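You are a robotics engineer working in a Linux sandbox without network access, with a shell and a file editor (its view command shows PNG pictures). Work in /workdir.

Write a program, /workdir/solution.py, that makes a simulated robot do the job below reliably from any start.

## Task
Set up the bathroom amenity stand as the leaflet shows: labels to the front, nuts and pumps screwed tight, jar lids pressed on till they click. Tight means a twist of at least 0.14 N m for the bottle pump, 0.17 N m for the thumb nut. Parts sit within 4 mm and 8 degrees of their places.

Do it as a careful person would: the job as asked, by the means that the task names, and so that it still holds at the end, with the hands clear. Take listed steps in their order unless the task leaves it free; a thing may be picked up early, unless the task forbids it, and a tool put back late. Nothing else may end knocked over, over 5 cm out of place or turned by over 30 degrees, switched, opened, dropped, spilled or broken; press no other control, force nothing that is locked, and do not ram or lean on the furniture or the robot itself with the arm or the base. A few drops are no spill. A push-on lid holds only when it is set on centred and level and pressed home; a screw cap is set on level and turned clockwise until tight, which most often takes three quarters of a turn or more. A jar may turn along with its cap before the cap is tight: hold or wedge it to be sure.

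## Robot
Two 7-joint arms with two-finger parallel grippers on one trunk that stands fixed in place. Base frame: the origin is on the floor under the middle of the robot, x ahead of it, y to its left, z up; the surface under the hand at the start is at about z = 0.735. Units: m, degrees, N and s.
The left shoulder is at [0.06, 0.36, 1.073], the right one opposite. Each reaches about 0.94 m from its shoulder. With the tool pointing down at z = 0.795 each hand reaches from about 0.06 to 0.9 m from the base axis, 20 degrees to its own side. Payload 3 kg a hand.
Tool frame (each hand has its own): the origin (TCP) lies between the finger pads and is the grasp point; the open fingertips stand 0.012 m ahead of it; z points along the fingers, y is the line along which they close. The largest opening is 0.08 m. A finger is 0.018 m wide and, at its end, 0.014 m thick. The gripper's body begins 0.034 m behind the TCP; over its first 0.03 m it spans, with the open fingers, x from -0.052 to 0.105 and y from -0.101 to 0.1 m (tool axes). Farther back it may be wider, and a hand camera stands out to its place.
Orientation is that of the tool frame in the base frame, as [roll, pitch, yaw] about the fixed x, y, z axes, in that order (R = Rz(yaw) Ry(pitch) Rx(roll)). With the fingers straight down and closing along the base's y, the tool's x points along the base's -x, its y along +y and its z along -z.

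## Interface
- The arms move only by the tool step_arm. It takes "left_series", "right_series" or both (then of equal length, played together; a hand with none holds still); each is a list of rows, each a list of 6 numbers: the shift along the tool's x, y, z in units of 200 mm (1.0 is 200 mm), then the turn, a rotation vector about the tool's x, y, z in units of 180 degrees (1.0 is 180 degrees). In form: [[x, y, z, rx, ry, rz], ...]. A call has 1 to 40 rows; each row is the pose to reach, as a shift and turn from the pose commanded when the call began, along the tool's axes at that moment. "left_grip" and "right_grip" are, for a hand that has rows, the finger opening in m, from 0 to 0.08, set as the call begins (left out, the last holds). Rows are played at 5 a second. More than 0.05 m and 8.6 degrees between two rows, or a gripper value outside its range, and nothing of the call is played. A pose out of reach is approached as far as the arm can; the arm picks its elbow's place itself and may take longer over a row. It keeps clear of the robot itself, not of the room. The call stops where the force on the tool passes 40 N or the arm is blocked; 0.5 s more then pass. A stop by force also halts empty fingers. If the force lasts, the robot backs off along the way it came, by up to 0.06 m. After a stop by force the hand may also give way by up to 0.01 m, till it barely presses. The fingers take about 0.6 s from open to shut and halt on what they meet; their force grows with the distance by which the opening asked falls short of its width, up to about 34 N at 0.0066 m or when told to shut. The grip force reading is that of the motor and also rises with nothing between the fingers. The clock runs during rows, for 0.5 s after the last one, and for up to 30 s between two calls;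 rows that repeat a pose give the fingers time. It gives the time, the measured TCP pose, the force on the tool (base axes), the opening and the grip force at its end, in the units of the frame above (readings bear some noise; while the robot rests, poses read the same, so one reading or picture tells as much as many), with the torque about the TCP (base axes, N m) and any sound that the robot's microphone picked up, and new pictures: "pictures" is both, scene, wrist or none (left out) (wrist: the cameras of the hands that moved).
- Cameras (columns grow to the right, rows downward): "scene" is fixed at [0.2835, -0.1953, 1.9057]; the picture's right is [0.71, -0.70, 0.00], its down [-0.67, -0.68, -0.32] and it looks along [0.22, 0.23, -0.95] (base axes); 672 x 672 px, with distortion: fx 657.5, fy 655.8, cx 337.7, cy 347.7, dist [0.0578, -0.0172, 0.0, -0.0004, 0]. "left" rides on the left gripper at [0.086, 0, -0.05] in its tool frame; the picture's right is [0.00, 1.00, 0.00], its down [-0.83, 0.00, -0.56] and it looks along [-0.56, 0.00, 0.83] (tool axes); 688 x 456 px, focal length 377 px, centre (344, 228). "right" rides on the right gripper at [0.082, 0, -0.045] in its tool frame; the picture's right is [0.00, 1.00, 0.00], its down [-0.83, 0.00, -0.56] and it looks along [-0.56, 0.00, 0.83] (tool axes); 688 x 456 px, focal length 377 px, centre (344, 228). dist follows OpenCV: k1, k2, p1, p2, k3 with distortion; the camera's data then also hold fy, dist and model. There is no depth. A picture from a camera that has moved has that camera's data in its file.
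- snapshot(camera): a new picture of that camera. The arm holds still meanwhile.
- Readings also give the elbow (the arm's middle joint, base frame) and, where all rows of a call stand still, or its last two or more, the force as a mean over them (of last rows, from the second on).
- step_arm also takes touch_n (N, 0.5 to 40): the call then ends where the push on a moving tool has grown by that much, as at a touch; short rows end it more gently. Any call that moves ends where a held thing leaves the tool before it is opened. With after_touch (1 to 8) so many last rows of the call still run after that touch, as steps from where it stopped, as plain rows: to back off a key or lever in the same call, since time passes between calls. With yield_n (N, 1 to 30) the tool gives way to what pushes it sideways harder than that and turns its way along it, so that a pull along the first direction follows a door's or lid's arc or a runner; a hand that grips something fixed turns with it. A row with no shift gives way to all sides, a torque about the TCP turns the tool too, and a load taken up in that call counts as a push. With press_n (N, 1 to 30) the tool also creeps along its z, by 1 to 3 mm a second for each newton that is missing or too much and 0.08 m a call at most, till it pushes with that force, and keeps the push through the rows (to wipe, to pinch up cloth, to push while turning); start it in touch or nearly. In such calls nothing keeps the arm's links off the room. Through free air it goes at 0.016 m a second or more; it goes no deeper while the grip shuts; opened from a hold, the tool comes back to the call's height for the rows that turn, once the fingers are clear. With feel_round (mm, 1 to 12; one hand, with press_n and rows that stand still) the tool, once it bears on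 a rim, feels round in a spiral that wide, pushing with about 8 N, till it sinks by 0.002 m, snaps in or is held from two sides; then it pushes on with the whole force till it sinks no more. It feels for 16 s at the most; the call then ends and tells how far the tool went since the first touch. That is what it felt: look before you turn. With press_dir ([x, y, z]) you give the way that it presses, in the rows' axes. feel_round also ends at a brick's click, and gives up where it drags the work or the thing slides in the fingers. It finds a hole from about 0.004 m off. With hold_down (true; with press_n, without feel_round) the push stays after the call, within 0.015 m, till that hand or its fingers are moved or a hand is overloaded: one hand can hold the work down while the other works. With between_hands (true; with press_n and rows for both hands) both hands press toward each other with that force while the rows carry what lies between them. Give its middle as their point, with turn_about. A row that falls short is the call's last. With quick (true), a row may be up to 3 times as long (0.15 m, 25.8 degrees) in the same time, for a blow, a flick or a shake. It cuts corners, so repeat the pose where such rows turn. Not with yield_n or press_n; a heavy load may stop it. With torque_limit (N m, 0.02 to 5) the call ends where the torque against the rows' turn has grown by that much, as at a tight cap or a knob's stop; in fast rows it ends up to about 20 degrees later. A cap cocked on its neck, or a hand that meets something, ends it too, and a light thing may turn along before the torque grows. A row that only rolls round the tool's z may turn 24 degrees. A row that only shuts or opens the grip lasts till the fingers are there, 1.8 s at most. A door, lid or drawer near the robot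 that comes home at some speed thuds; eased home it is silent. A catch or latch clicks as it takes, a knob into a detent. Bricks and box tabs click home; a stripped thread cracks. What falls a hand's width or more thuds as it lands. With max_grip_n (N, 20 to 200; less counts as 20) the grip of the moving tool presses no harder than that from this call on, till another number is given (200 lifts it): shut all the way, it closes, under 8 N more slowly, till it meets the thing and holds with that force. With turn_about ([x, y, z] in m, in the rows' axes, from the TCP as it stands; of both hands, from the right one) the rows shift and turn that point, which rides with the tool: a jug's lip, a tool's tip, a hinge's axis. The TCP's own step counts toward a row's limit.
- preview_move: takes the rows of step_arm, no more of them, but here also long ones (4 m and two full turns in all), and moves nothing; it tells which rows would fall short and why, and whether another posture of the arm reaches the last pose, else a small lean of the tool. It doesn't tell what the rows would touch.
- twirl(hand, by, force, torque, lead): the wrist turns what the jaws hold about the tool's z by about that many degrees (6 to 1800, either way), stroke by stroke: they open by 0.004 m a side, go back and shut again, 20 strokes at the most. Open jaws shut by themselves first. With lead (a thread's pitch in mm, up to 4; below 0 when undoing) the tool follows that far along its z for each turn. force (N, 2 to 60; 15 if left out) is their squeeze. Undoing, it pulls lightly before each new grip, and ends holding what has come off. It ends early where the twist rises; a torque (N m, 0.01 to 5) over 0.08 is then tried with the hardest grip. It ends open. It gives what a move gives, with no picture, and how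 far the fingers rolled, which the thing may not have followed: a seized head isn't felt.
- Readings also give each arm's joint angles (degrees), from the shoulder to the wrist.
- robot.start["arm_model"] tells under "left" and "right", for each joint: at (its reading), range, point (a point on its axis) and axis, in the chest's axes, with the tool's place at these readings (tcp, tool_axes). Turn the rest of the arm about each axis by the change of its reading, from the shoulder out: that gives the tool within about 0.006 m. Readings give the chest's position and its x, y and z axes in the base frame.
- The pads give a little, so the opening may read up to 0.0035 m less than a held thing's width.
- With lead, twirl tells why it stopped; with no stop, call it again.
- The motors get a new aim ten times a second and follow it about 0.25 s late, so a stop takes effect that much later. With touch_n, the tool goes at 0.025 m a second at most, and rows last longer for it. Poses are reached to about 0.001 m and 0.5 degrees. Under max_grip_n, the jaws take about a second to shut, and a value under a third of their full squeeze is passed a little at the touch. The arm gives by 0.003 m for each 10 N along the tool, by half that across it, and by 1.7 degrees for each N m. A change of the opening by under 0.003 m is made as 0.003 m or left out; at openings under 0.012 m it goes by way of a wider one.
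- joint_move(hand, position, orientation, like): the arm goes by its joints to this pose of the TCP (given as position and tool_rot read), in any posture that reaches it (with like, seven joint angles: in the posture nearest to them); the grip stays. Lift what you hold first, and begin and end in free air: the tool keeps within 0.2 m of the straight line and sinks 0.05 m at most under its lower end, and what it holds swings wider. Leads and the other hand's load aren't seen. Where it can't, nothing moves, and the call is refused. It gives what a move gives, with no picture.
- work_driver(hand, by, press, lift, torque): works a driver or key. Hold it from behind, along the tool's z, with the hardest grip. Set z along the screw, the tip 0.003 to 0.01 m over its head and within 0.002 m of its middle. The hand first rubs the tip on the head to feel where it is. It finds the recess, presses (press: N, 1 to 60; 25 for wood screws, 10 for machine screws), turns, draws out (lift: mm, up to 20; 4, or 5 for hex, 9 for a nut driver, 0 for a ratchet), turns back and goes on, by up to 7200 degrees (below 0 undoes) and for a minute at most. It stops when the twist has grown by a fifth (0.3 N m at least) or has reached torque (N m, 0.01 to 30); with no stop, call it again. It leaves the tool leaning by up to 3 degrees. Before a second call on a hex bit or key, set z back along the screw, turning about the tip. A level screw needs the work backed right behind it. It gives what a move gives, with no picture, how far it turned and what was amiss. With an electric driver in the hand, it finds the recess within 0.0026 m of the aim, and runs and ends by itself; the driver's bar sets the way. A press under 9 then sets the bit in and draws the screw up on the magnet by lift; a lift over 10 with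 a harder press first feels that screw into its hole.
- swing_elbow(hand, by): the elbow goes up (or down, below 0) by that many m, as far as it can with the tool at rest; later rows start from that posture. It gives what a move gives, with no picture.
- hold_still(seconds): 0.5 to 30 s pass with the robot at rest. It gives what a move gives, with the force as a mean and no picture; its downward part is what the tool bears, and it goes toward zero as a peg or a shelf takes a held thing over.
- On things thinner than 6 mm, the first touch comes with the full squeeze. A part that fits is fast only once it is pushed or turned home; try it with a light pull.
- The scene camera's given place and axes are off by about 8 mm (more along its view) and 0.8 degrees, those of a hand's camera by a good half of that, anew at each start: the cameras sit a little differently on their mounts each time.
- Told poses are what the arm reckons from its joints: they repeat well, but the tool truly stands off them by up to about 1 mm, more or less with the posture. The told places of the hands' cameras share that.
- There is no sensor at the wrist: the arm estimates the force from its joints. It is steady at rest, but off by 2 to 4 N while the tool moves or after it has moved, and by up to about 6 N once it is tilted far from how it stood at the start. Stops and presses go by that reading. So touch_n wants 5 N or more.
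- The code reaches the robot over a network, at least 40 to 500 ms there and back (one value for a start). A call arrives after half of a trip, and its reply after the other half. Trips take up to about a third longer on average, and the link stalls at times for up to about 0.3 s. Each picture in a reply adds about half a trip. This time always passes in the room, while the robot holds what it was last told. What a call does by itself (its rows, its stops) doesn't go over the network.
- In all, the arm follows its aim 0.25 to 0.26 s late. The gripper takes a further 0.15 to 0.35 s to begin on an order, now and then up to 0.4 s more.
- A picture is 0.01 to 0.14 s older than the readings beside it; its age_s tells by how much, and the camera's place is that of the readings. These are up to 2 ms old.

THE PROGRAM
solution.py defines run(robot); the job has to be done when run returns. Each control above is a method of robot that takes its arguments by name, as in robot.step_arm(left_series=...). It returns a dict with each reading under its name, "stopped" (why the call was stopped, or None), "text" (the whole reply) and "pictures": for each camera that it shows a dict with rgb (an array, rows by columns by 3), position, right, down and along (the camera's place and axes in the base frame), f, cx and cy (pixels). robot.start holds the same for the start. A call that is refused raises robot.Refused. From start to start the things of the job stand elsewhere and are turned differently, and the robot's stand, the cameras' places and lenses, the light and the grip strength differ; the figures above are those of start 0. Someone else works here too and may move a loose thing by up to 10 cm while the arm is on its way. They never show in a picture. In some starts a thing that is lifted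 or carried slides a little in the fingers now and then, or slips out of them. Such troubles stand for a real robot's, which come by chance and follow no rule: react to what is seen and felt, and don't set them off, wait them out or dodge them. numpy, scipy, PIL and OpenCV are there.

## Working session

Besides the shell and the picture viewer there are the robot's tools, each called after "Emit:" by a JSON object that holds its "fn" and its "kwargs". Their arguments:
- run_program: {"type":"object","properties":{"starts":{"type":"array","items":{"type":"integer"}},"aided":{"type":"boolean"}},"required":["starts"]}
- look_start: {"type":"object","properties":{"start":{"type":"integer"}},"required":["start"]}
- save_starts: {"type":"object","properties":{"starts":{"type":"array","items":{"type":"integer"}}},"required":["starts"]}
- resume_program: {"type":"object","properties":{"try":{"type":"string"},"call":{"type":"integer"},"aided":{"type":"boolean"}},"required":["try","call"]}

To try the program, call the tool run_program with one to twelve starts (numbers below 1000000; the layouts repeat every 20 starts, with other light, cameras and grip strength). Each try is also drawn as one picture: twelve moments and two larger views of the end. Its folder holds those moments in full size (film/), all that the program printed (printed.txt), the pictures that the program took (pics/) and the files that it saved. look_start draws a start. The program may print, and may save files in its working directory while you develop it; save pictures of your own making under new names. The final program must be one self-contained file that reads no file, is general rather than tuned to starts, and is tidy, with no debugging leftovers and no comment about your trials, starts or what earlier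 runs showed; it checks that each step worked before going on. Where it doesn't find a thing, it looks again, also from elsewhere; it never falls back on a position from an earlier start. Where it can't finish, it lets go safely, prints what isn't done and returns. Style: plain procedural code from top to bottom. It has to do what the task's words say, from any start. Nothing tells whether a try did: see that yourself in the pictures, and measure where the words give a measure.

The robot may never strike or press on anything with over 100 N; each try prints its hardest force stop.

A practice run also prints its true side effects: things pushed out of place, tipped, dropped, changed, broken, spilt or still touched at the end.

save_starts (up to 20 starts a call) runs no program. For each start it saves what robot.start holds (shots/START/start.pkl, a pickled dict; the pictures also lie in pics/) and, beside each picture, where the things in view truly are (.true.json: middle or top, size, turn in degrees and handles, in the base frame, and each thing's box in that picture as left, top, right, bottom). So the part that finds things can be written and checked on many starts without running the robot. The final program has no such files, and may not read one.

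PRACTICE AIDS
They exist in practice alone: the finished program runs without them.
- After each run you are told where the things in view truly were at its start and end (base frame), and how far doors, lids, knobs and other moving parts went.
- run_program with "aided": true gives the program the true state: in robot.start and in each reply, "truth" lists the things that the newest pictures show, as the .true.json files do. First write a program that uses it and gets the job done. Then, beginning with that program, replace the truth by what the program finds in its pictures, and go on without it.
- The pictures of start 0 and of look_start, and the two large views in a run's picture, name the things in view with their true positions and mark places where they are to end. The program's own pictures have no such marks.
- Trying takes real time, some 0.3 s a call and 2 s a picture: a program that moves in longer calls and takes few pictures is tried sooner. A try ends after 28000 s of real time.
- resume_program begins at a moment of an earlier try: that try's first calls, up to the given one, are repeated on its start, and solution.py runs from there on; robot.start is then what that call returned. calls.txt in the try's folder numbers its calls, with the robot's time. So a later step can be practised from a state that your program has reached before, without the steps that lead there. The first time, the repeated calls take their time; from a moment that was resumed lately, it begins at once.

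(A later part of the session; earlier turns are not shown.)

```bash
cd /workdir; cat src/c_camera.py; cat /tmp/t.py; cat dev/t_flow.py
```

```text
# ---------------------------------------------------------------- cameras


def take_view(hand):
    """The picture of the last reply, with what is needed to measure in it."""
    picture = link["reply"]["pictures"][hand]
    axes = Rotation.from_matrix(np.c_[picture["right"], picture["down"], picture["along"]]).as_matrix()
    view = dict(hand=hand, told=frame(axes, 1000 * np.array(picture["position"])),
                tool=told_pose(hand), width=opening(hand), focal=picture["f"],
                centre=np.array([picture["cx"], picture["cy"]]) - 0.5)
    view["load"] = (arms[hand]["holds"], arms[hand]["grip"])
    view["rgb"] = cv2.GaussianBlur(np.asarray(picture["rgb"], np.float32), (0, 0), 0.7)
    log_view(view, picture)  # DEV
    return view


def camera_pose(view):
    arm = arms[view["hand"]]
    return inv(arm["stand"]) @ view["told"] @ arm["mount"]


def pixels(view, points):
    """Where points that are given in the camera's frame show in the picture."""
    return view["centre"] + view["focal"] * points[..., :2] / np.maximum(points[..., 2:], 5.0)


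def in_picture(view, spots):
    return (np.abs(spots - view["centre"]) < view["centre"] - 5).all(-1)


def sample(image, spots):
    flat = spots.reshape(-1, spots.shape[-2], 2).astype(np.float32)
    values = cv2.remap(image, flat, None, cv2.INTER_LINEAR, borderMode=cv2.BORDER_REPLICATE)
    return values.reshape(spots.shape[:-1] + image.shape[2:])


def slopes(image, spots, normals, reach):
    """Change of colour across an edge, at offsets of up to reach pixels from each spot."""
    offsets = np.arange(-reach - 1, reach + 1.01, 0.5)
    line = spots[:, None] + offsets[:, None] * normals[:, None]
    along = (normals[:, ::-1] * [1, -1])[:, None]
    profile = sum(sample(image, line + k * along) for k in (-1, 0, 1)) / 3
    return offsets[1:-1], profile[:, 2:] - profile[:, :-2]


def peaks(offsets, response):
    """Offset and height of the highest point of each row."""
    top, rows = np.clip(response.argmax(1), 1, len(offsets) - 2), np.arange(len(response))
    before, height, after = (response[rows, top + k] for k in (-1, 0, 1))
    fine = 0.5 * (before - after) / np.minimum(before - 2 * height + after, -1e-9)
    return offsets[top] + 0.5 * np.clip(fine, -1, 1), height


def hidden(points, eye, blocks):
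    """Tells for each point whether a block stands between it and the eye."""
    inverse, half, corner = blocks
    size = (half - 0.15 * corner[:, None] * [1, 1, 0])[:, None]
    start = moved(inverse, points + 2.5 * unit(eye - points))
    way = moved(inverse, eye[None]) - start
    way[np.abs(way) < 1e-9] = 1e-9
    low, high = (-size - start) / way, (size - start) / way
    enter, leave = np.minimum(low, high).max(-1), np.maximum(low, high).min(-1)
    return (np.maximum(enter, 0) < np.minimum(leave, 1)).any(0)


def screens(view, name=None):
    """What can hide the named thing in the view, as a bundle that begins with the tops."""
    tool, half = inv(arms[view["hand"]]["stand"]) @ view["tool"], view["width"] / 2
    blocks = [block(-depth, depth, side * (half - 0.5), side * (half + thick), z0, z1, place=tool)
              for side in (1, -1) for depth, thick, z0, z1 in ((10, 15, -10, 13.5), (14, 27, -40, -10))]
    held, grip = view["load"]
    if held not in (None, name):
        blocks += blocks_of(held, tool @ inv(grip))
    return bundle(TOPS + FIXTURES + WALLS[:1] + blocks + part_blocks([name, held]))


def above_tops(blocks):
    return [part[len(TOPS):] for part in blocks]


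def viewpoints(target, distance):
    """Tool poses from which the hand's camera looks at the target."""
    turns = np.array([pose(yaw=yaw, pitch=lean) @ DOWN
                      for yaw in range(0, 360, 20) for lean in (0, 20, -18, -34)])
    return shifted(turns, target - turns[:, :3, :3] @ (LENS + distance * LENS_AXIS))


def look(hand, target, distance, earlier=(), name=None, toward=np.zeros(3)):
    """Takes a picture of the target, or the named thing there, from another side than before.

    toward is a way in which the camera should face.
    """
    tools = np.vstack([viewpoints(target, distance), viewpoints(target, distance + 70)])
    eyes, here = moved(tools, LENS[None])[:, 0], tool_pose(hand)
    cost = 0.5 * strain(hand, tools) + np.repeat([0, 0.8], len(tools) // 2) \
        + np.abs(posture(hand, tools)["roll"] - roll_of(hand)) / 200 + norm(tools[:, :3, 3] - here[:3, 3]) / 500
    cost -= 8 * unit(target - eyes) @ toward
    for view in earlier:
        apart = angle(eyes - target, camera_pose(view)[:3, 3] - target)
        cost += 4 * np.maximum(1 - apart / 55, 0) ** 2
    blocks, body = obstacles(hand, more=[block(-400, 500, -700, 700, -100, 115)]), hand_points(80)
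    if name:
        screen = bundle(FIXTURES + WALLS[:1] + part_blocks([name]))
        probes = target + np.mgrid[-1:2, -1:2, 0:2].reshape(3, -1).T * [15, 15, 10]
        cost += [4 * hidden(probes, eye, screen).mean() for eye in eyes]
    for index in np.argsort(cost):
        if np.isfinite(cost[index]) and gaps(hand, tools[index], body, blocks).min() > 15 \
                and route(hand, tools[index], 80):
            travel(hand, tools[index], 80, picture=True)
            return take_view(hand)
    raise RuntimeError(f"the {hand} hand can't look there")


# ---------------------------------------------------------------- finding the stand


def spot_stand(view):
    """Rough pose of the stand in the base frame, from the pattern of its light pockets."""
    grey = np.log(cv2.GaussianBlur(view["rgb"].mean(2), (0, 0), 1.5) + 10)
    probes = np.array([[(x + i * (a + 5), y + j * (b + 5), SLAB)
                        for i, j in ((0, 0), (1, 0), (-1, 0), (0, 1), (0, -1))]
                       for x, y, a, b, _ in POCKETS]).reshape(-1, 3)
    origins = np.mgrid[400:850:4.0, -350:350:4.0, 735:736].reshape(3, -1).T
    best = (-np.inf, None)
    for yaw in range(-20, 21, 2):
        spots = pixels(view, moved(inv(view["told"]), origins[:, None] + moved(pose(yaw=yaw), probes)))
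        light = sample(grey, spots).reshape(len(origins), -1, 5)
        contrast = np.clip(light[..., :1] - light[..., 1:], -0.6, 0.6).mean((1, 2))
        contrast *= in_picture(view, spots).mean(1)
        if contrast.max() > best[0]:
            best = (contrast.max(), pose(*origins[contrast.argmax()], yaw))
    log("stand contrast", best[0], as_step(best[1]))  # DEV
    return best[1] if best[0] > 0.3 else None


def stand_edges(view, reach):
    """Edges of the pockets and of the slab: their points, and where and how they run in the view."""
    camera = camera_pose(view)
    eye, found = camera[:3, 3], []
    for x, y, a, b, corner in POCKETS + [SLAB_OUTLINE]:
        if corner:
            rim = ring(SLAB, a, count=32)
            outward = unit(rim * [1, 1, 0])
        else:
            steps = np.linspace(-0.85, 0.85, 8 if a < 50 else 20)
            sides = [(sign, t) for sign in (1, -1) for t in steps]
            square = np.array(sides + [side[::-1] for side in sides])
            rim = np.c_[square * [a, b], np.full(len(square), SLAB)]
            outward = np.c_[np.trunc(square), np.zeros(len(square))]
        rim = rim + [x, y, 0]
        far = dot(eye - rim, outward) < 0
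        if a < 50:
            rim[far, 2] = FLOOR
            opposite = np.where(far, SLAB, FLOOR)
            crossing = rim + (eye - rim) * ((opposite - rim[:, 2]) / (eye[2] - rim[:, 2]))[:, None]
            usable = distances(bundle([block(x - a, x + a, y - b, y + b, 0, 60, corner)]), crossing)[0] < -0.3
        else:
            usable = far
        found.append(np.c_[rim, outward, np.full(len(rim), -1 if a < 50 else 1)][usable])
    found = np.vstack(found)
    points, outward, sign = found[:, :3], found[:, 3:6], found[:, 6:]
    spots, ahead, beyond = (pixels(view, moved(inv(camera), points + 0.1 * way))
                            for way in (0, np.cross(UP, outward), outward))
    normals = unit(ahead - spots)[:, ::-1] * [1, -1]
    normals *= np.sign(dot(beyond - spots, normals))[:, None]
    offsets, change = slopes(view["rgb"], spots, normals, reach)
    offset, height = peaks(offsets, change.mean(2) * sign)
    good = (height > 4) & in_picture(view, spots) & ~hidden(points, eye, above_tops(screens(view)))
    return points[good], (spots + offset[:, None] * normals)[good], normals[good]


def calibrate(hand, views, reaches):
    """Fits the stand's pose and the camera's seat on this hand; tells the typical miss in pixels."""
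    arm = arms[hand]
    for reach in reaches:
        edges, stand = [stand_edges(view, reach) for view in views], arm["stand"]

        def misses(change):
            place, mount = stand @ nudge(change[:6]), nudge(change[6:])
            return np.concatenate([
                dot(pixels(view, moved(inv(view["told"] @ mount) @ place, points)) - spots, normals)
                for view, (points, spots, normals) in zip(views, edges)])

        def doubts(change):
            level = (stand @ nudge(change[:6]))[:2, 2]
            return np.r_[change[6:] / [5, 5, 8, 0.4, 0.4, 0.4], 400 * level, 30 * change[2]]

        best = np.r_[np.zeros(6), as_step(arm["mount"])]
        for scale in (reach, reach / 3, reach / 5):
            weight = 1 / np.hypot(misses(best), scale)
            best = least_squares(lambda change: np.r_[weight * misses(change), doubts(change)], best,
                                 method="lm").x
        arm["stand"], arm["mount"] = stand @ nudge(best[:6]), nudge(best[6:])
    log("calibrated", hand, as_step(arm["stand"]), as_step(arm["mount"]), np.median(np.abs(misses(best))))  # DEV
    return np.median(np.abs(misses(best)))


def balance_white(hand, views):
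    """Sets the gains under which the pockets' floors have their known shade."""
    floors, shades = np.array([(x, y, (FLOOR + SLAB) / 2) for x, y, *_ in POCKETS]), []
    for view in views:
        camera = camera_pose(view)
        spots = pixels(view, moved(inv(camera), floors))
        shown = in_picture(view, spots) & ~hidden(floors, camera[:3, 3], above_tops(screens(view)))
        shades.append(sample(view["rgb"], spots)[shown])
    shades = np.vstack(shades)
    lit = shades[shades.sum(1) > np.median(shades.sum(1))]
    arms[hand]["gain"] = (np.array([176, 175, 161]) / np.median(lit, 0)).astype(np.float32)
    log("gain", arms[hand]["gain"])  # DEV


def find_stand():
    """Finds the stand from above."""
    for hand, x, y in (("left", 450, 50), ("right", 450, -50), ("left", 380, 150), ("right", 380, -150)):
        home, goal = tool_pose(hand), pose(x, y, 1110) @ DOWN
        follow(hand, between(home, goal) + [goal] * 2, picture=True)
        stand = spot_stand(take_view(hand))
        if stand is not None:
            arms[hand].update(stand=stand, resting=False)
            arms[other(hand)]["stand"] = stand
            return hand
        follow(hand, between(goal, home))
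    raise RuntimeError("the stand isn't to be seen")


def measure_stand(hand):
    """Calibrates this hand's camera on the stand's pockets, seen from all sides; gives the views."""
    side, views = 1 if hand == "left" else -1, []
    for x, y in ((0, 110), (0, 10), (-20, 120), (20, 60), (0, -30)):
        views.append(look(hand, np.array([x, y * side, SLAB]), 260, views))
    if calibrate(hand, views, (20, 16, 12, 8, 5, 3, 2, 2)) > 0.4:
        raise RuntimeError("the stand's pockets can't be measured")
    balance_white(hand, views)
    return views


def feel_height(hand, views):
    """Touches the bare middle of the stand and corrects the calibration by what is felt."""
    above = pose(0, 90 if hand == "left" else -10, SLAB + 32) @ DOWN
    travel(hand, shifted(above, 70 * UP), 0)
    follow(hand, between(tool_pose(hand), above, 20) + [above] * 2)
    if follow(hand, between(above, shifted(above, -36 * UP), 1.3), touch_n=6):
        rise = tool_pose(hand)[2, 3] - SLAB - 14
        log("height", rise)  # DEV
        if abs(rise) > 0.7:
            arms[hand]["stand"] = shifted(arms[hand]["stand"], rise * UP)
            calibrate(hand, views, (12, 6, 3, 2))
    follow(hand, between(tool_pose(hand), shifted(above, 70 * UP), 20))


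def find_leaflet(views):
    """Shrinks the room that is kept free for the leaflet to where its light margin shows."""
    edge = [(y, 0, 0, -1) for y in range(-200, 201, 40)] \
        + [(213 * side, z, side, 0) for side in (1, -1) for z in (15, 30, 45, 60)]
    probes = np.array([(0, y + step * right, z + step * up) for y, z, right, up in edge for step in (-4, 6)])
    origins = np.mgrid[200:330:4.0, -200:200:5.0, 0:1].reshape(3, -1).T
    best = (0.3, None)
    for yaw in range(-14, 15, 2):
        total, count = 0.0, 6.0
        for view in views:
            points = origins[:, None] + moved(pose(yaw=yaw, pitch=30), probes)
            spots = pixels(view, moved(inv(camera_pose(view)), points))
            light, shown = np.log(sample(view["rgb"][..., 0], spots) + 10), in_picture(view, spots)[:, ::2]
            total += dot(np.clip(light[:, ::2] - light[:, 1::2], -0.6, 0.6), shown)
            count += shown.sum(1)
        if (total / count).max() > best[0]:
            best = ((total / count).max(), pose(*origins[(total / count).argmax()], yaw, 30))
    log("leaflet", best[0], None if best[1] is None else as_step(best[1]))  # DEV
    if best[1] is not None:
        WALLS[3] = block(-4, 150, -220, 220, -100, 310, place=best[1])

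import sys; sys.path.insert(0,'/workdir/dev')
import t_flow,off
from t_flow import *
c0=t_flow.code
def code(*a):
    S=c0(*a); r0=S.route
    def route(h,g,w):
        r=r0(h,g,w)
        if r is None and S.link['reply']['time_s']>150:
            t=S.tool_pose(h); print(h,t[:3].round(2),g[:3].round(2),S.posture(h,t),S.shoulder_of(h)); B=S.obstacles(h); 
            for z in (0,50,100,200): gg=S.gaps(h,S.shifted(t,z*S.UP),S.hand_points(80),B); print(gg.min(),gg.argmin(),len(gg))
            sys.exit()
        return r
    S.route=route; return S
t_flow.code=code; flow(2)
"""whole job on a kinematic stand-in with perfect vision"""
from off import *
import time,copy
from fake import Fake
def flow(s,verbose=False):
    S=code(*'abcdefgh'); A,T,wall=pickle.load(open(f'/workdir/dev/world{s}.pkl','rb')); W={n:t['pose'] for n,t in T.items()}; out=[]; R=Fake(s); st=dict(width=None,turn=0)
    def log(*a):
        if verbose or a[0] in('TROUBLE','GAVE UP') or (a[0]=='plan' and (a[3]=='relay' or a[4]>3.5)) or 'Traceback' in str(a[0]): out.append(' '.join(f'{x:.1f}' if isinstance(x,float) else str(x) for x in (a[1:5] if a[0]=='plan' else a)))
    S.log=log; S.log_elbow=lambda *a:None; S.log_call=S.log_view=S.save_state=S.dump=lambda *a:None
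    def find_stand():
        for h in A: S.arms[h]['stand']=A[h]['stand']
        S.WALLS[3]=wall; return 'left'
    S.find_stand=find_stand; S.measure_stand=lambda h:[]; S.feel_height=S.find_leaflet=lambda *a:None
    def take_view(h):
        t=S.told_pose(h); return dict(hand=h,tool=t,told=t@S.pose(*S.LENS),id=0)
    S.take_view=take_view
    def stock(v,w=None):
        for n,t in S.things.items():
            if t['pose'] is None: t['pose']=W[n]
    S.take_stock=stock; S.search=lambda n,v,near,h:(1.,h[0]); S.turned_right=lambda n,p,v:(p,True); S.follow_stand=lambda v:None; S.best_views=lambda v,*a:v; S.fit_pose=lambda n,p,*a:p; S.agreement=lambda *a:(1.,1.); S.stand_as_seen=lambda v:np.eye(4)
    g0=S.grasp
    def grasp(n,m,f=200): st.update(width=m['width'],turn=0); g0(n,m,f)
    r0=S.release
    def release(h,w):
        n=S.arms[h]['holds']; v=r0(h,w)
        if n=='soap' and S.things[n]['pose'][2,3]>26: S.things[n]['pose'][2,3]=25.1
        t=S.things[n]; q=S.levelled(t['kind'],t['pose'],30)
        if t['pose'][0,3]<-140 and q is not None: t['pose']=S.shifted(q,-S.lowest(t['kind'],q)*S.UP)
        return v
    S.release=release
    S.grasp=grasp; S.lower=lambda h,g,d,b:S.glide(h,g,6) or 0
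    s0=R.step_arm
    def step(**k):
        h='left' if 'left_series' in k else 'right'; r=s0(**k)
        if k.get(h+'_grip')==0: r[h+'_gripper_width']=(st['width'] or 0)/1000
        q=list(r[h+'_joint angles']); q[6]=float(S.posture(h,S.inv(S.arms[h]['stand'])@S.frame(S.Rotation.from_euler('xyz',r[h+'_tool_rot'],degrees=True).as_matrix(),1000*np.array(r[h+'_position'])))['roll'])*(1 if h=='left' else -1); r[h+'_joint angles']=q
        if 'press_n' in k: r['text']='heard: snap'
        if k.get('touch_n')==7: r['stopped']='touch'
        return r
    R.step_arm=step; t0=time.time(); S.print=lambda *a:out.append(' '.join(map(str,a))); S.run(R)
    print(s,A['left']['stand'][:2,3].round(),f'cpu {time.time()-t0:.0f} sim {R.t:.0f}:',('\n' if verbose else '; ').join(out if verbose else list(dict.fromkeys(out))[:14]),flush=True)
if __name__=='__main__':
    for s in sys.argv[1:]: flow(int(s.rstrip('v')),s.endswith('v'))
```

```bash
cd /workdir; cat src/e_plan.py src/f_parts.py
```

```text
# ---------------------------------------------------------------- planning

NO_MOVE = dict(cost=np.inf)
LEANS = dict(nut=2, lid=2, pump=70, sign=70)
OUTPOSTS = np.vstack([PALM[ConvexHull(PALM).vertices], PALM[::25], CUFF[ConvexHull(CUFF).vertices]])


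def way_out(tool):
    """The way by which open fingers come to a thing and leave it: upward, between the jaws."""
    return unit(UP - tool[:3, 1] * tool[2, 1])


def way_up(tool):
    """Poses on the way from a thing up into free air."""
    return [shifted(tool, back * way_out(tool) + rise * UP)
            for back, rise in ((0, 0), (15, 0), (35, 0), (60, 0), (60, 45), (60, 100))]


def room_cost(hand, name, place, grip, width):
    """What the lack of room round the thing costs for this grip, and the opening to use there."""
    tool, own = place @ grip, blocks_of(name, place)
    key = (hand, width, tuple(np.round(tool[:3].ravel() + 0.001, 2)))
    if key not in link["rooms"]:
        blocks, best = obstacles(hand, [name], own), (np.inf, 0)
        for slack, cost in ((2.5, 0.9), (5, 0.3), (9, 0.0)):
            wide, room = min(width + 2 * slack, 80), np.inf
            for step in way_up(tool):
                room = np.minimum(room, gaps(hand, step, hand_points(wide), blocks))
                if room.min() < -1:
                    break
            if room.min() > -1:
                tight = max(8 - room[len(TOPS):-len(own)].min(), 0) / 5 + 2 * max(-room.min(), 0)
                best = min(best, (cost + tight, wide))
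            elif room[:-len(own)].min() < -1:
                break
        link["rooms"][key] = best
    return link["rooms"][key]


def reach_cost(hand, tools):
    """The strain at these poses and above them, with a surcharge near poses that have failed."""
    cost = np.maximum(strain(hand, tools), strain(hand, shifted(tools, 80 * UP)))
    for failed in arms[hand]["failed"]:
        apart = norm(tools[:, :3, 3] - failed[:3, 3]) / 120 + norm(tools[:, :3, 0] - failed[:3, 0]) \
            + 2 * norm(tools[:, :3, 2] - failed[:3, 2])
        cost = cost + 2 * np.maximum(1 - apart, 0)
    return cost


def overhang(tools, widths):
    """How far the hand would reach below the table's top at these poses."""
    ups, across = tools[:, 2, :3], np.abs(tools[:, 2, 1])
    fingers = (np.c_[ups[:, 0], -across, ups[:, 2]] @ FINGER.T).min(1) - across * (widths / 2 + 5) - 1
    return np.maximum(-tools[:, 2, 3] - np.minimum(fingers, (ups @ OUTPOSTS.T).min(1) - 2.5), 0)


def headroom(hand, name, tools):
    """A quick and rather hopeful measure of the room round the arm at these poses."""
    points, room = np.hstack([moved(tools, OUTPOSTS), arm_balls(hand, tools)]), np.full(len(tools), 99.0)
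    needs = np.r_[np.full(len(OUTPOSTS), 2), BALL_RADII]
    for piece in TOPS + FIXTURES + WALLS + part_blocks([name]):
        near = (distances(bundle([piece]), tools[:, :3, 3])[0] < 250) & (room > -10)
        clear = distances(bundle([piece]), points[near].reshape(-1, 3)).reshape(-1, len(needs)) - needs
        room[near] = np.minimum(room[near], clear.min(1))
    return room


def best_put(hand, name, grip, width, targets, limit=9.0):
    """The cheapest of the target poses for a thing that is held by this grip."""
    rise = overhang(targets[:1] @ grip, width)[0]
    targets = shifted(targets, rise * UP)
    best, costs = NO_MOVE, reach_cost(hand, targets @ grip) + (rise / 4) ** 2
    for index in np.argsort(costs):
        if costs[index] >= min(limit, best["cost"] - 0.05):
            break
        cost, wide = room_cost(hand, name, targets[index], grip, width)
        if costs[index] + cost < min(limit, best["cost"]):
            best = dict(cost=costs[index] + cost, target=targets[index], release=wide)
    return best


def usual_grips(kind):
    """A kind's grips as arrays: as taken and as held, the width, how much wider it is met, and the cost."""
    holds, widths, prices = (np.array(column) for column in zip(*KINDS[kind]["grips"]))
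    return holds, holds, widths, 0 * widths, prices


def tip_grips(kind, place, rows, changes):
    """Usual grips that are shifted, leant, tipped and turned by fractions of the most that is allowed."""
    _, holds, widths, _, prices = (column[rows] for column in usual_grips(kind))
    slide, back, lean, tip, turn = (changes * [7, 6, 6, 28, 35]).T
    middle, naught = middle_of(kind, place), 0 * slide
    held = holds @ nudge(np.c_[slide, naught, back, naught, lean, naught])
    tools, height = place @ held, middle[2] - lowest(kind, place)
    across = unit(tools[:, :3, 1] * [1, 1, 0])
    pivots = frame(np.stack([np.cross(across, UP), across, 0 * across + UP], -1),
                   tools[:, :3, 3] * [1, 1, 0] + middle * UP)
    taken = inv(place) @ pivots @ nudge(np.c_[naught, naught, naught, tip, naught, turn]) @ inv(pivots) @ tools
    tips = tools[:, 2, 3] + 12.5 * tools[:, 2, 2] - 4 * np.abs(tools[:, 2, 0])
    bite = middle[2] + height - tips - widths / 2 * np.abs(np.sin(np.radians(tip)))
    prices = prices + tip ** 2 / 200 + (turn * shape_data(kind)["size"] / 1400) ** 2 + slide ** 2 / 100 \
        + norm(pivots[:, :3, 3] - middle) * np.abs(turn) / 400 + np.maximum(min(12, height + 1) - bite, 0) ** 2 / 6
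    return taken, held, widths, widths * (np.abs(tip) / 100 + np.abs(turn) / 100), prices


def askew_grips(name, place):
    """Grips that gain room or reach by meeting the thing askew; it comes square to the jaws as they shut."""
    kind, random, own = things[name]["kind"], np.random.default_rng(2), blocks_of(name, place)
    _, holds, widths, _, _ = usual = usual_grips(kind)
    tools, found = place @ holds, [[column[:0] for column in usual]]
    level = np.flatnonzero((np.abs(tools[:, 2, 1]) < 0.3) & (tools[:, 2, 2] < -0.6) & (widths > 10))
    alike = tools[level, :3, 1] @ tools[level[:1], :3, 1].sum(0) > 0

    def shortage(hand, tool, width, blocks):
        room = np.min([gaps(hand, step, hand_points(width), blocks) for step in way_up(tool)[::2]], 0)
        return max(8 - room[len(TOPS):-len(own)].min(), 0) / 4 + 2 * max(1 - room.min(), 0)

    for hand, rows in itertools.product(arms, (level[alike], level[~alike])):
        blocks, rows = obstacles(hand, [name], own), np.repeat(rows, 12000 // max(len(rows), 1))
        changes = random.uniform(-1, 1, (len(rows), 5))
        for step in (0.25, 0.15, 0.08, 0.04, 0):
            if not len(rows):
                break
            table = tip_grips(kind, place, rows, changes)
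            tools, wides = place @ table[0], np.minimum(table[2] + table[3] + 5, 80)
            costs = table[4] + reach_cost(hand, tools) + overhang(tools, wides - 10)
            able = np.flatnonzero(costs < 16)
            hopes = costs[able] - 2 * np.minimum(headroom(hand, name, tools[able]), 2)
            able = able[np.argsort(hopes)[:min((hopes < 12).sum(), 240)]]
            costs = costs[able] + [shortage(hand, tools[k], wides[k], blocks) for k in able]
            best = able[np.argsort(costs)[:16]]
            found.append([column[best] for column in table])
            rows, changes = np.repeat(rows[best], 12), np.repeat(changes[best], 12, 0)
            changes = np.clip(changes + step * random.normal(size=changes.shape), -1, 1)
    return [np.concatenate(column) for column in zip(*found)]


def best_move(name, place, targets, lean=180, askew=False, limit=9.0):
    """The cheapest hand, grip and target for bringing the thing from its place to one of the targets.

    lean limits the tool's slant at the target.
    """
    taken, held, widths, spreads, prices = askew_grips(name, place) if askew else usual_grips(things[name]["kind"])
    hands, best, ends = list(arms), dict(cost=limit), targets[0] @ held
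    slant = angle(ends[:, :3, 2], -UP)
    costs = np.array([prices + reach_cost(hand, place @ taken) for hand in hands])
    bounds = costs + np.where(slant < lean, lean_cost(slant), np.inf) + (overhang(ends, widths) / 4) ** 2
    for hand, bound in zip(hands, bounds):
        able = np.flatnonzero(bound < limit)
        bound[able[headroom(hand, name, place @ taken[able]) < -1]] = np.inf
    for side, index in zip(*np.unravel_index(np.argsort(bounds, axis=None)[:3000], bounds.shape)):
        if bounds[side, index] >= best["cost"] - 0.1:
            break
        hand, grip, width, cost = hands[side], held[index], widths[index], costs[side, index]
        if cost + reach_cost(hand, targets @ grip).min() < best["cost"]:
            room, wide = room_cost(hand, name, place, taken[index], width + spreads[index])
            ending = best_put(hand, name, grip, width, targets, best["cost"] - cost - room)
            if ending is not NO_MOVE:
                best = dict(ending, cost=cost + room + ending["cost"], hand=hand, taken=taken[index], grip=grip,
                            width=width, spread=spreads[index], wide=wide, targets=targets)
    return best if "hand" in best else NO_MOVE


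def seats(name):
    """The poses in which the part can be set into its place."""
    kind = things[name]["kind"]
    seat = shifted(things[name]["goal"], SEATS[kind][0] * UP)
    return np.array([seat @ pose(yaw=yaw) for yaw in KINDS[kind]["yaws"]])


def free_places(name, attitude):
    """Poses in which the thing, tipped like attitude, can be set down on free table before the arms.

    A lying thing is so turned that a leaning hand can come at it from its top end, to stand it up.
    """
    kind, middle = things[name]["kind"], inv(arms["left"]["stand"])[1, 3]
    blocks, skin = bundle(TOPS[1:] + part_blocks([name])), shell(KINDS[kind]["blocks"], 15)
    lying, yaws = abs(attitude[2, 2]) < 0.7, (0, 180) if kind == "bar" else ROUND[::2]
    heading = attitude[:2, 2 if lying else 0]
    centred = pose(yaw=-np.degrees(np.arctan2(heading[1], heading[0]))) @ frame(attitude[:3, :3], 0)
    centred = shifted(centred, -middle_of(kind, centred) * [1, 1, 0] - lowest(kind, centred) * UP)
    turns, found = np.array([pose(yaw=yaw) for yaw in yaws]), []
    leant = turns[:, None] @ pose(z=20, pitch=40) @ np.array([DOWN, DOWN @ pose(yaw=180)])
    for hand, side in (("left", 1), ("right", -1)):
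        spots = []
        for x, y, _ in patch((-170, -205, -240, -280), side * np.arange(20, 301, 40), 0):
            places = shifted(turns @ centred, [x, middle + y, 0])
            if lying:
                places = places[strain(hand, shifted(leant, [x, middle + y, 0])).min(1) < 3.3]
            room = distances(blocks, moved(places, skin).reshape(-1, 3)).min(1, initial=999)
            if len(places) and room.min() > 12:
                crowd = np.maximum(80 - room[2:], 0).sum() / 60 \
                    + max(400 - norm((shoulder_of(hand) - places[0, :3, 3])[:2]), 0) / 50
                spots.append((abs(y) / 150 + abs(x + 175) / 100 + crowd, len(spots), places))
        found += [places for _, _, places in sorted(spots)[:3]]
    if not found:
        raise RuntimeError("no free room on the table")
    return np.vstack(found)


def stations(name, place):
    """Where a thing can be set down on its way: a price, the poses, their depth and if it is taken askew.

    First come its holders or its foot, on to which it may tip; then its side; then the way it lies now.
    """
    kind, up = things[name]["kind"], place[2, :3]
    if kind in ("pump", "sign"):
        others = bundle(part_blocks([name]))
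        free = [holder @ pose(yaw=yaw) for holder in HOLDERS[kind] for yaw in ROUND[::2 if kind == "pump" else 12]
                if distances(others, holder[None, :3, 3]).min() > 5]
        yield 0, np.array(free), SEATS[kind][1] + 3.5 * (kind == "sign"), False
    else:
        aslant = unit(up * [1, 1, 0] + 0.01 * AHEAD)
        for tilt in (0, 6, 12, 18, 24):
            if tilt == 0 or tilt <= KINDS[kind]["settle"] and up[2] < 0.7:
                yield tilt / 8, free_places(name, tipped(UP + np.tan(np.radians(tilt)) * aslant)), 0, False
    if up[2] < -0.5:
        for dip in (0, 0.2):
            for yaw in SQUARE[:1 if is_round(kind) else 4]:
                yield 3 + 8 * dip, free_places(name, tipped(pose(yaw=yaw)[:3, 0] - dip * UP)), 0, False
    if up[2] < 0.7 or kind not in ("pump", "sign"):
        flat = levelled(kind, place, 50)
        targets = free_places(name, place if flat is None else flat)
        if up[2] < 0.7:
            yield 5, targets, 0, False
        if up[2] < 0.7 or not is_round(kind):
            yield 6 if up[2] < 0.7 else 2.5, targets, 12, True


def plan_move(name, park=False):
    """The next move for a part: into its place if that can be done well, else to a station on the way."""
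    link["rooms"], thing = {}, things[name]
    kind, place, detour = thing["kind"], thing["pose"], None
    move = NO_MOVE if park else best_move(name, place, seats(name), LEANS.get(kind, 36), limit=12)
    move = dict(move, final=True, depth=SEATS[kind][1])
    for price, targets, depth, askew in stations(name, place) if move["cost"] > 3 else []:
        if detour is None:
            onward = best_move(name, targets[0], seats(name), LEANS.get(kind, 36))["cost"]
            detour = 1 + 1.5 * thing["moves"] + min(onward, 9)
        price += detour + 1.5 * thing["moves"] * (price > 4)
        if price + 1 < move["cost"]:
            relay = best_move(name, place, targets, askew=askew, limit=min(move["cost"] - price, 18))
            if relay is not NO_MOVE:
                move = dict(relay, cost=price + relay["cost"], final=False, depth=depth)
    if not np.isfinite(move["cost"]):
        raise RuntimeError("no grip has room")
    log("plan", name, move["hand"], "final" if move["final"] else "relay", move["cost"], "grip", as_step(move["grip"] @ DOWN), "askew", as_step(inv(move["grip"]) @ move["taken"])[3:], move["width"], move["wide"], move["release"], "to", as_step(move["target"]))  # DEV
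    return move

# ---------------------------------------------------------------- keeping track of the parts

TABLE = ((-380, -610), (400, 600))
SIDE_AIMS = ((-120, 260), (-130, 420), (150, 440), (150, 280), (30, 350))
MIDDLE_AIMS = ((170, 90), (0, 80), (-200, 90), (-270, 330))


def around(point):
    """The region to which a thing at this point may have been moved."""
    return point[:2] - 140, point[:2] + 140


def hand_for(point):
    """The hand to look at this point with: the one that is at work, unless it is too far off."""
    def effort(hand):
        way = moved(arms[hand]["stand"], point[None])[0] - arms[hand]["shoulder"]
        return max(norm(way[:2]), 760) + 0.2 * abs(way[1]) + 70 * arms[hand]["resting"]

    return min(arms, key=effort)


def sweep(hand, aims):
    """Pictures of these points, mirrored to the hand's own half of the table."""
    side, views = 1 if hand == "left" else -1, []
    for x, y in aims:
        views.append(look(hand, np.array([x, y * side, 30.0]), 300, views))
    return views


def take_stock(views, without=None):
    """Searches the views for the loose parts that are missing or no longer where they were."""
    loose = [name for name in things if not things[name]["done"] and name != without]
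    loose.sort(key=lambda name: (things[name]["pose"] is None, things[name]["colour"] in ("white", "metal")))
    for name in loose:
        thing = things[name]
        near, hints = TABLE, HOLDERS.get(thing["kind"], [])
        if thing["pose"] is not None:
            middle = middle_of(thing["kind"], thing["pose"])
            chosen = best_views(views, middle, name)
            if len(chosen) < 2 or support(name, thing["pose"], chosen) > 0.5:
                continue
            near, hints = around(middle), [thing["pose"]]
        mark, place = search(name, views, near, hints)
        if thing["pose"] is None or mark < 0.55 or norm(middle_of(thing["kind"], place) - middle) > 3:  # DEV
            log("stock", name, mark, None if place is None else as_step(place))  # DEV
        if mark > 0.55:
            thing["pose"] = place


def survey():
    """Calibrates both hands on the stand and finds the parts."""
    for name, kind, colour, goal, base in PARTS:
        things[name] = dict(kind=kind, colour=colour, goal=pose(*goal), base=base, pose=None, moves=0,
                            steps=0, fell=False, fastened=0, done=False)
    first, views, backdrops = find_stand(), [], []
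    for hand in (first, other(first)):
        seen = measure_stand(hand)
        feel_height(hand, seen)
        aim = np.array([240, 110 if hand == "left" else -110, 0])
        backdrops.append(look(hand, aim, 340, toward=np.array([0.6, 0, -0.8])))
        views += seen + sweep(hand, SIDE_AIMS)
    find_leaflet(backdrops)
    take_stock(views + backdrops)
    for kind in ("nut", "pump", "lid", "mug"):
        twins = sorted((thing for thing in things.values() if thing["kind"] == kind and thing["pose"] is not None),
                       key=lambda thing: thing["goal"][1, 3])
        for thing, place in zip(twins, sorted((thing["pose"] for thing in twins), key=lambda place: place[1, 3])):
            thing["pose"] = place


def locate(name, views=()):
    """Measures the part's pose anew from close by; if it isn't there, searches the whole table."""
    thing, kind, views = things[name], things[name]["kind"], list(views)
    for _ in range(4):
        if thing["pose"] is None:
            take_stock(sum((sweep(hand, SIDE_AIMS + MIDDLE_AIMS) for hand in arms), []))
        if thing["pose"] is None:
            break
        aim = middle_of(kind, thing["pose"])
        hand = views[0]["hand"] if views else hand_for(aim)
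        for count in (2, 3, 4, 5):
            while len(views) < count:
                views.append(look(hand, aim, 240, views, name))
            mark, place = search(name, views, around(aim), [thing["pose"]])
            place, sure = turned_right(name, place, views) if mark > 0.45 else (None, False)
            if (sure and mark > 0.65) or (count > 2 and mark < 0.65):
                break
        log("located", name, mark, sure, len(views), None if place is None else as_step(place), "views", [view["id"] for view in views])  # DEV
        thing["pose"] = place
        if place is not None and norm(middle_of(kind, place) - aim) < 45:
            take_stock(views, name)
            if distances(bundle(TOPS[2:]), place[None, :3, 3] * [1, 1, 0]).min() < 0:
                follow_stand(views)
            return
        views = []
    raise RuntimeError("it isn't to be seen")


def stand_as_seen(view):
    """The stand's pose in this view, which shows the small errors of the arm in this posture."""
    seen, stand, sigma = np.eye(4), arms[view["hand"]]["stand"], np.array([1.5, 1.5, 0.7, 0.1, 0.1, 0.2])
    for reach in (9, 5, 3):
        told = stand @ inv(seen) @ inv(stand) @ view["told"]
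        points, spots, normals = stand_edges(dict(view, told=told), reach)
        if len(points) < 30:
            return np.eye(4)

        def misses(change):
            local = moved(inv(camera_pose(view)) @ nudge(change), points)
            return dot(pixels(view, local) - spots, normals)

        change = as_step(seen)
        for scale in (reach, reach / 3, reach / 6):
            weight = 1 / np.hypot(misses(change), scale) / np.sqrt(max(1, len(points) / 60))
            change = least_squares(lambda step: np.r_[weight * misses(step), step / sigma], change, method="lm").x
        seen = nudge(change)
    log("stand seen", as_step(seen), len(points), np.median(np.abs(misses(change))))  # DEV
    return seen if np.median(np.abs(misses(change))) < 0.7 else np.eye(4)


def follow_stand(views):
    """Moves the frame along with the stand, which may have been nudged."""
    x, y, _, _, _, yaw = np.median([as_step(stand_as_seen(view)) for view in views], 0)
    for arm in arms.values():
        arm["stand"] = arm["stand"] @ pose(x, y, 0, yaw)
    for thing in things.values():
        if thing["pose"] is not None and not thing["done"]:
            thing["pose"] = inv(pose(x, y, 0, yaw)) @ thing["pose"]


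def fit_in_hand(view):
    """Corrects the grip by what the hand's camera shows of the held thing; tells if it has slid."""
    arm = arms[view["hand"]]
    name, tool = arm["holds"], inv(arm["stand"]) @ view["tool"]
    believed = tool @ inv(arm["grip"])
    place = fit_pose(name, believed, [view], (5, 4, 3, 2), (0.5, 0.3, 0.3, 0.5, 0.7, 1), tool)
    steady = best = agreement(name, place, view)[0]
    if steady < 0.75:
        for sag in (0, 3, 6, 10, 15):
            for tip in (0, 5, -5, 11, -11, 20, -20, 32, -32):
                start = shifted(tool @ pose(pitch=tip) @ inv(arm["grip"]), -sag * way_out(tool))
                trial = fit_pose(name, start, [view], (8, 5, 3, 2), (3, 0.3, 3, 1, 6, 2), tool)
                mark, share = agreement(name, trial, view)
                mark = mark * min(1, 4 * share) - 0.002 * (sag + abs(tip))
                if mark > max(best, steady + 0.12):
                    best, place = mark, trial
    change = as_step(inv(tool) @ place @ arm["grip"])
    log("in hand", name, steady, best, change, "view", view["id"])  # DEV
    arm["grip"] = inv(place) @ tool
    return norm(change[:3]) > 2.5 or norm(change[3:]) > 2.5
```

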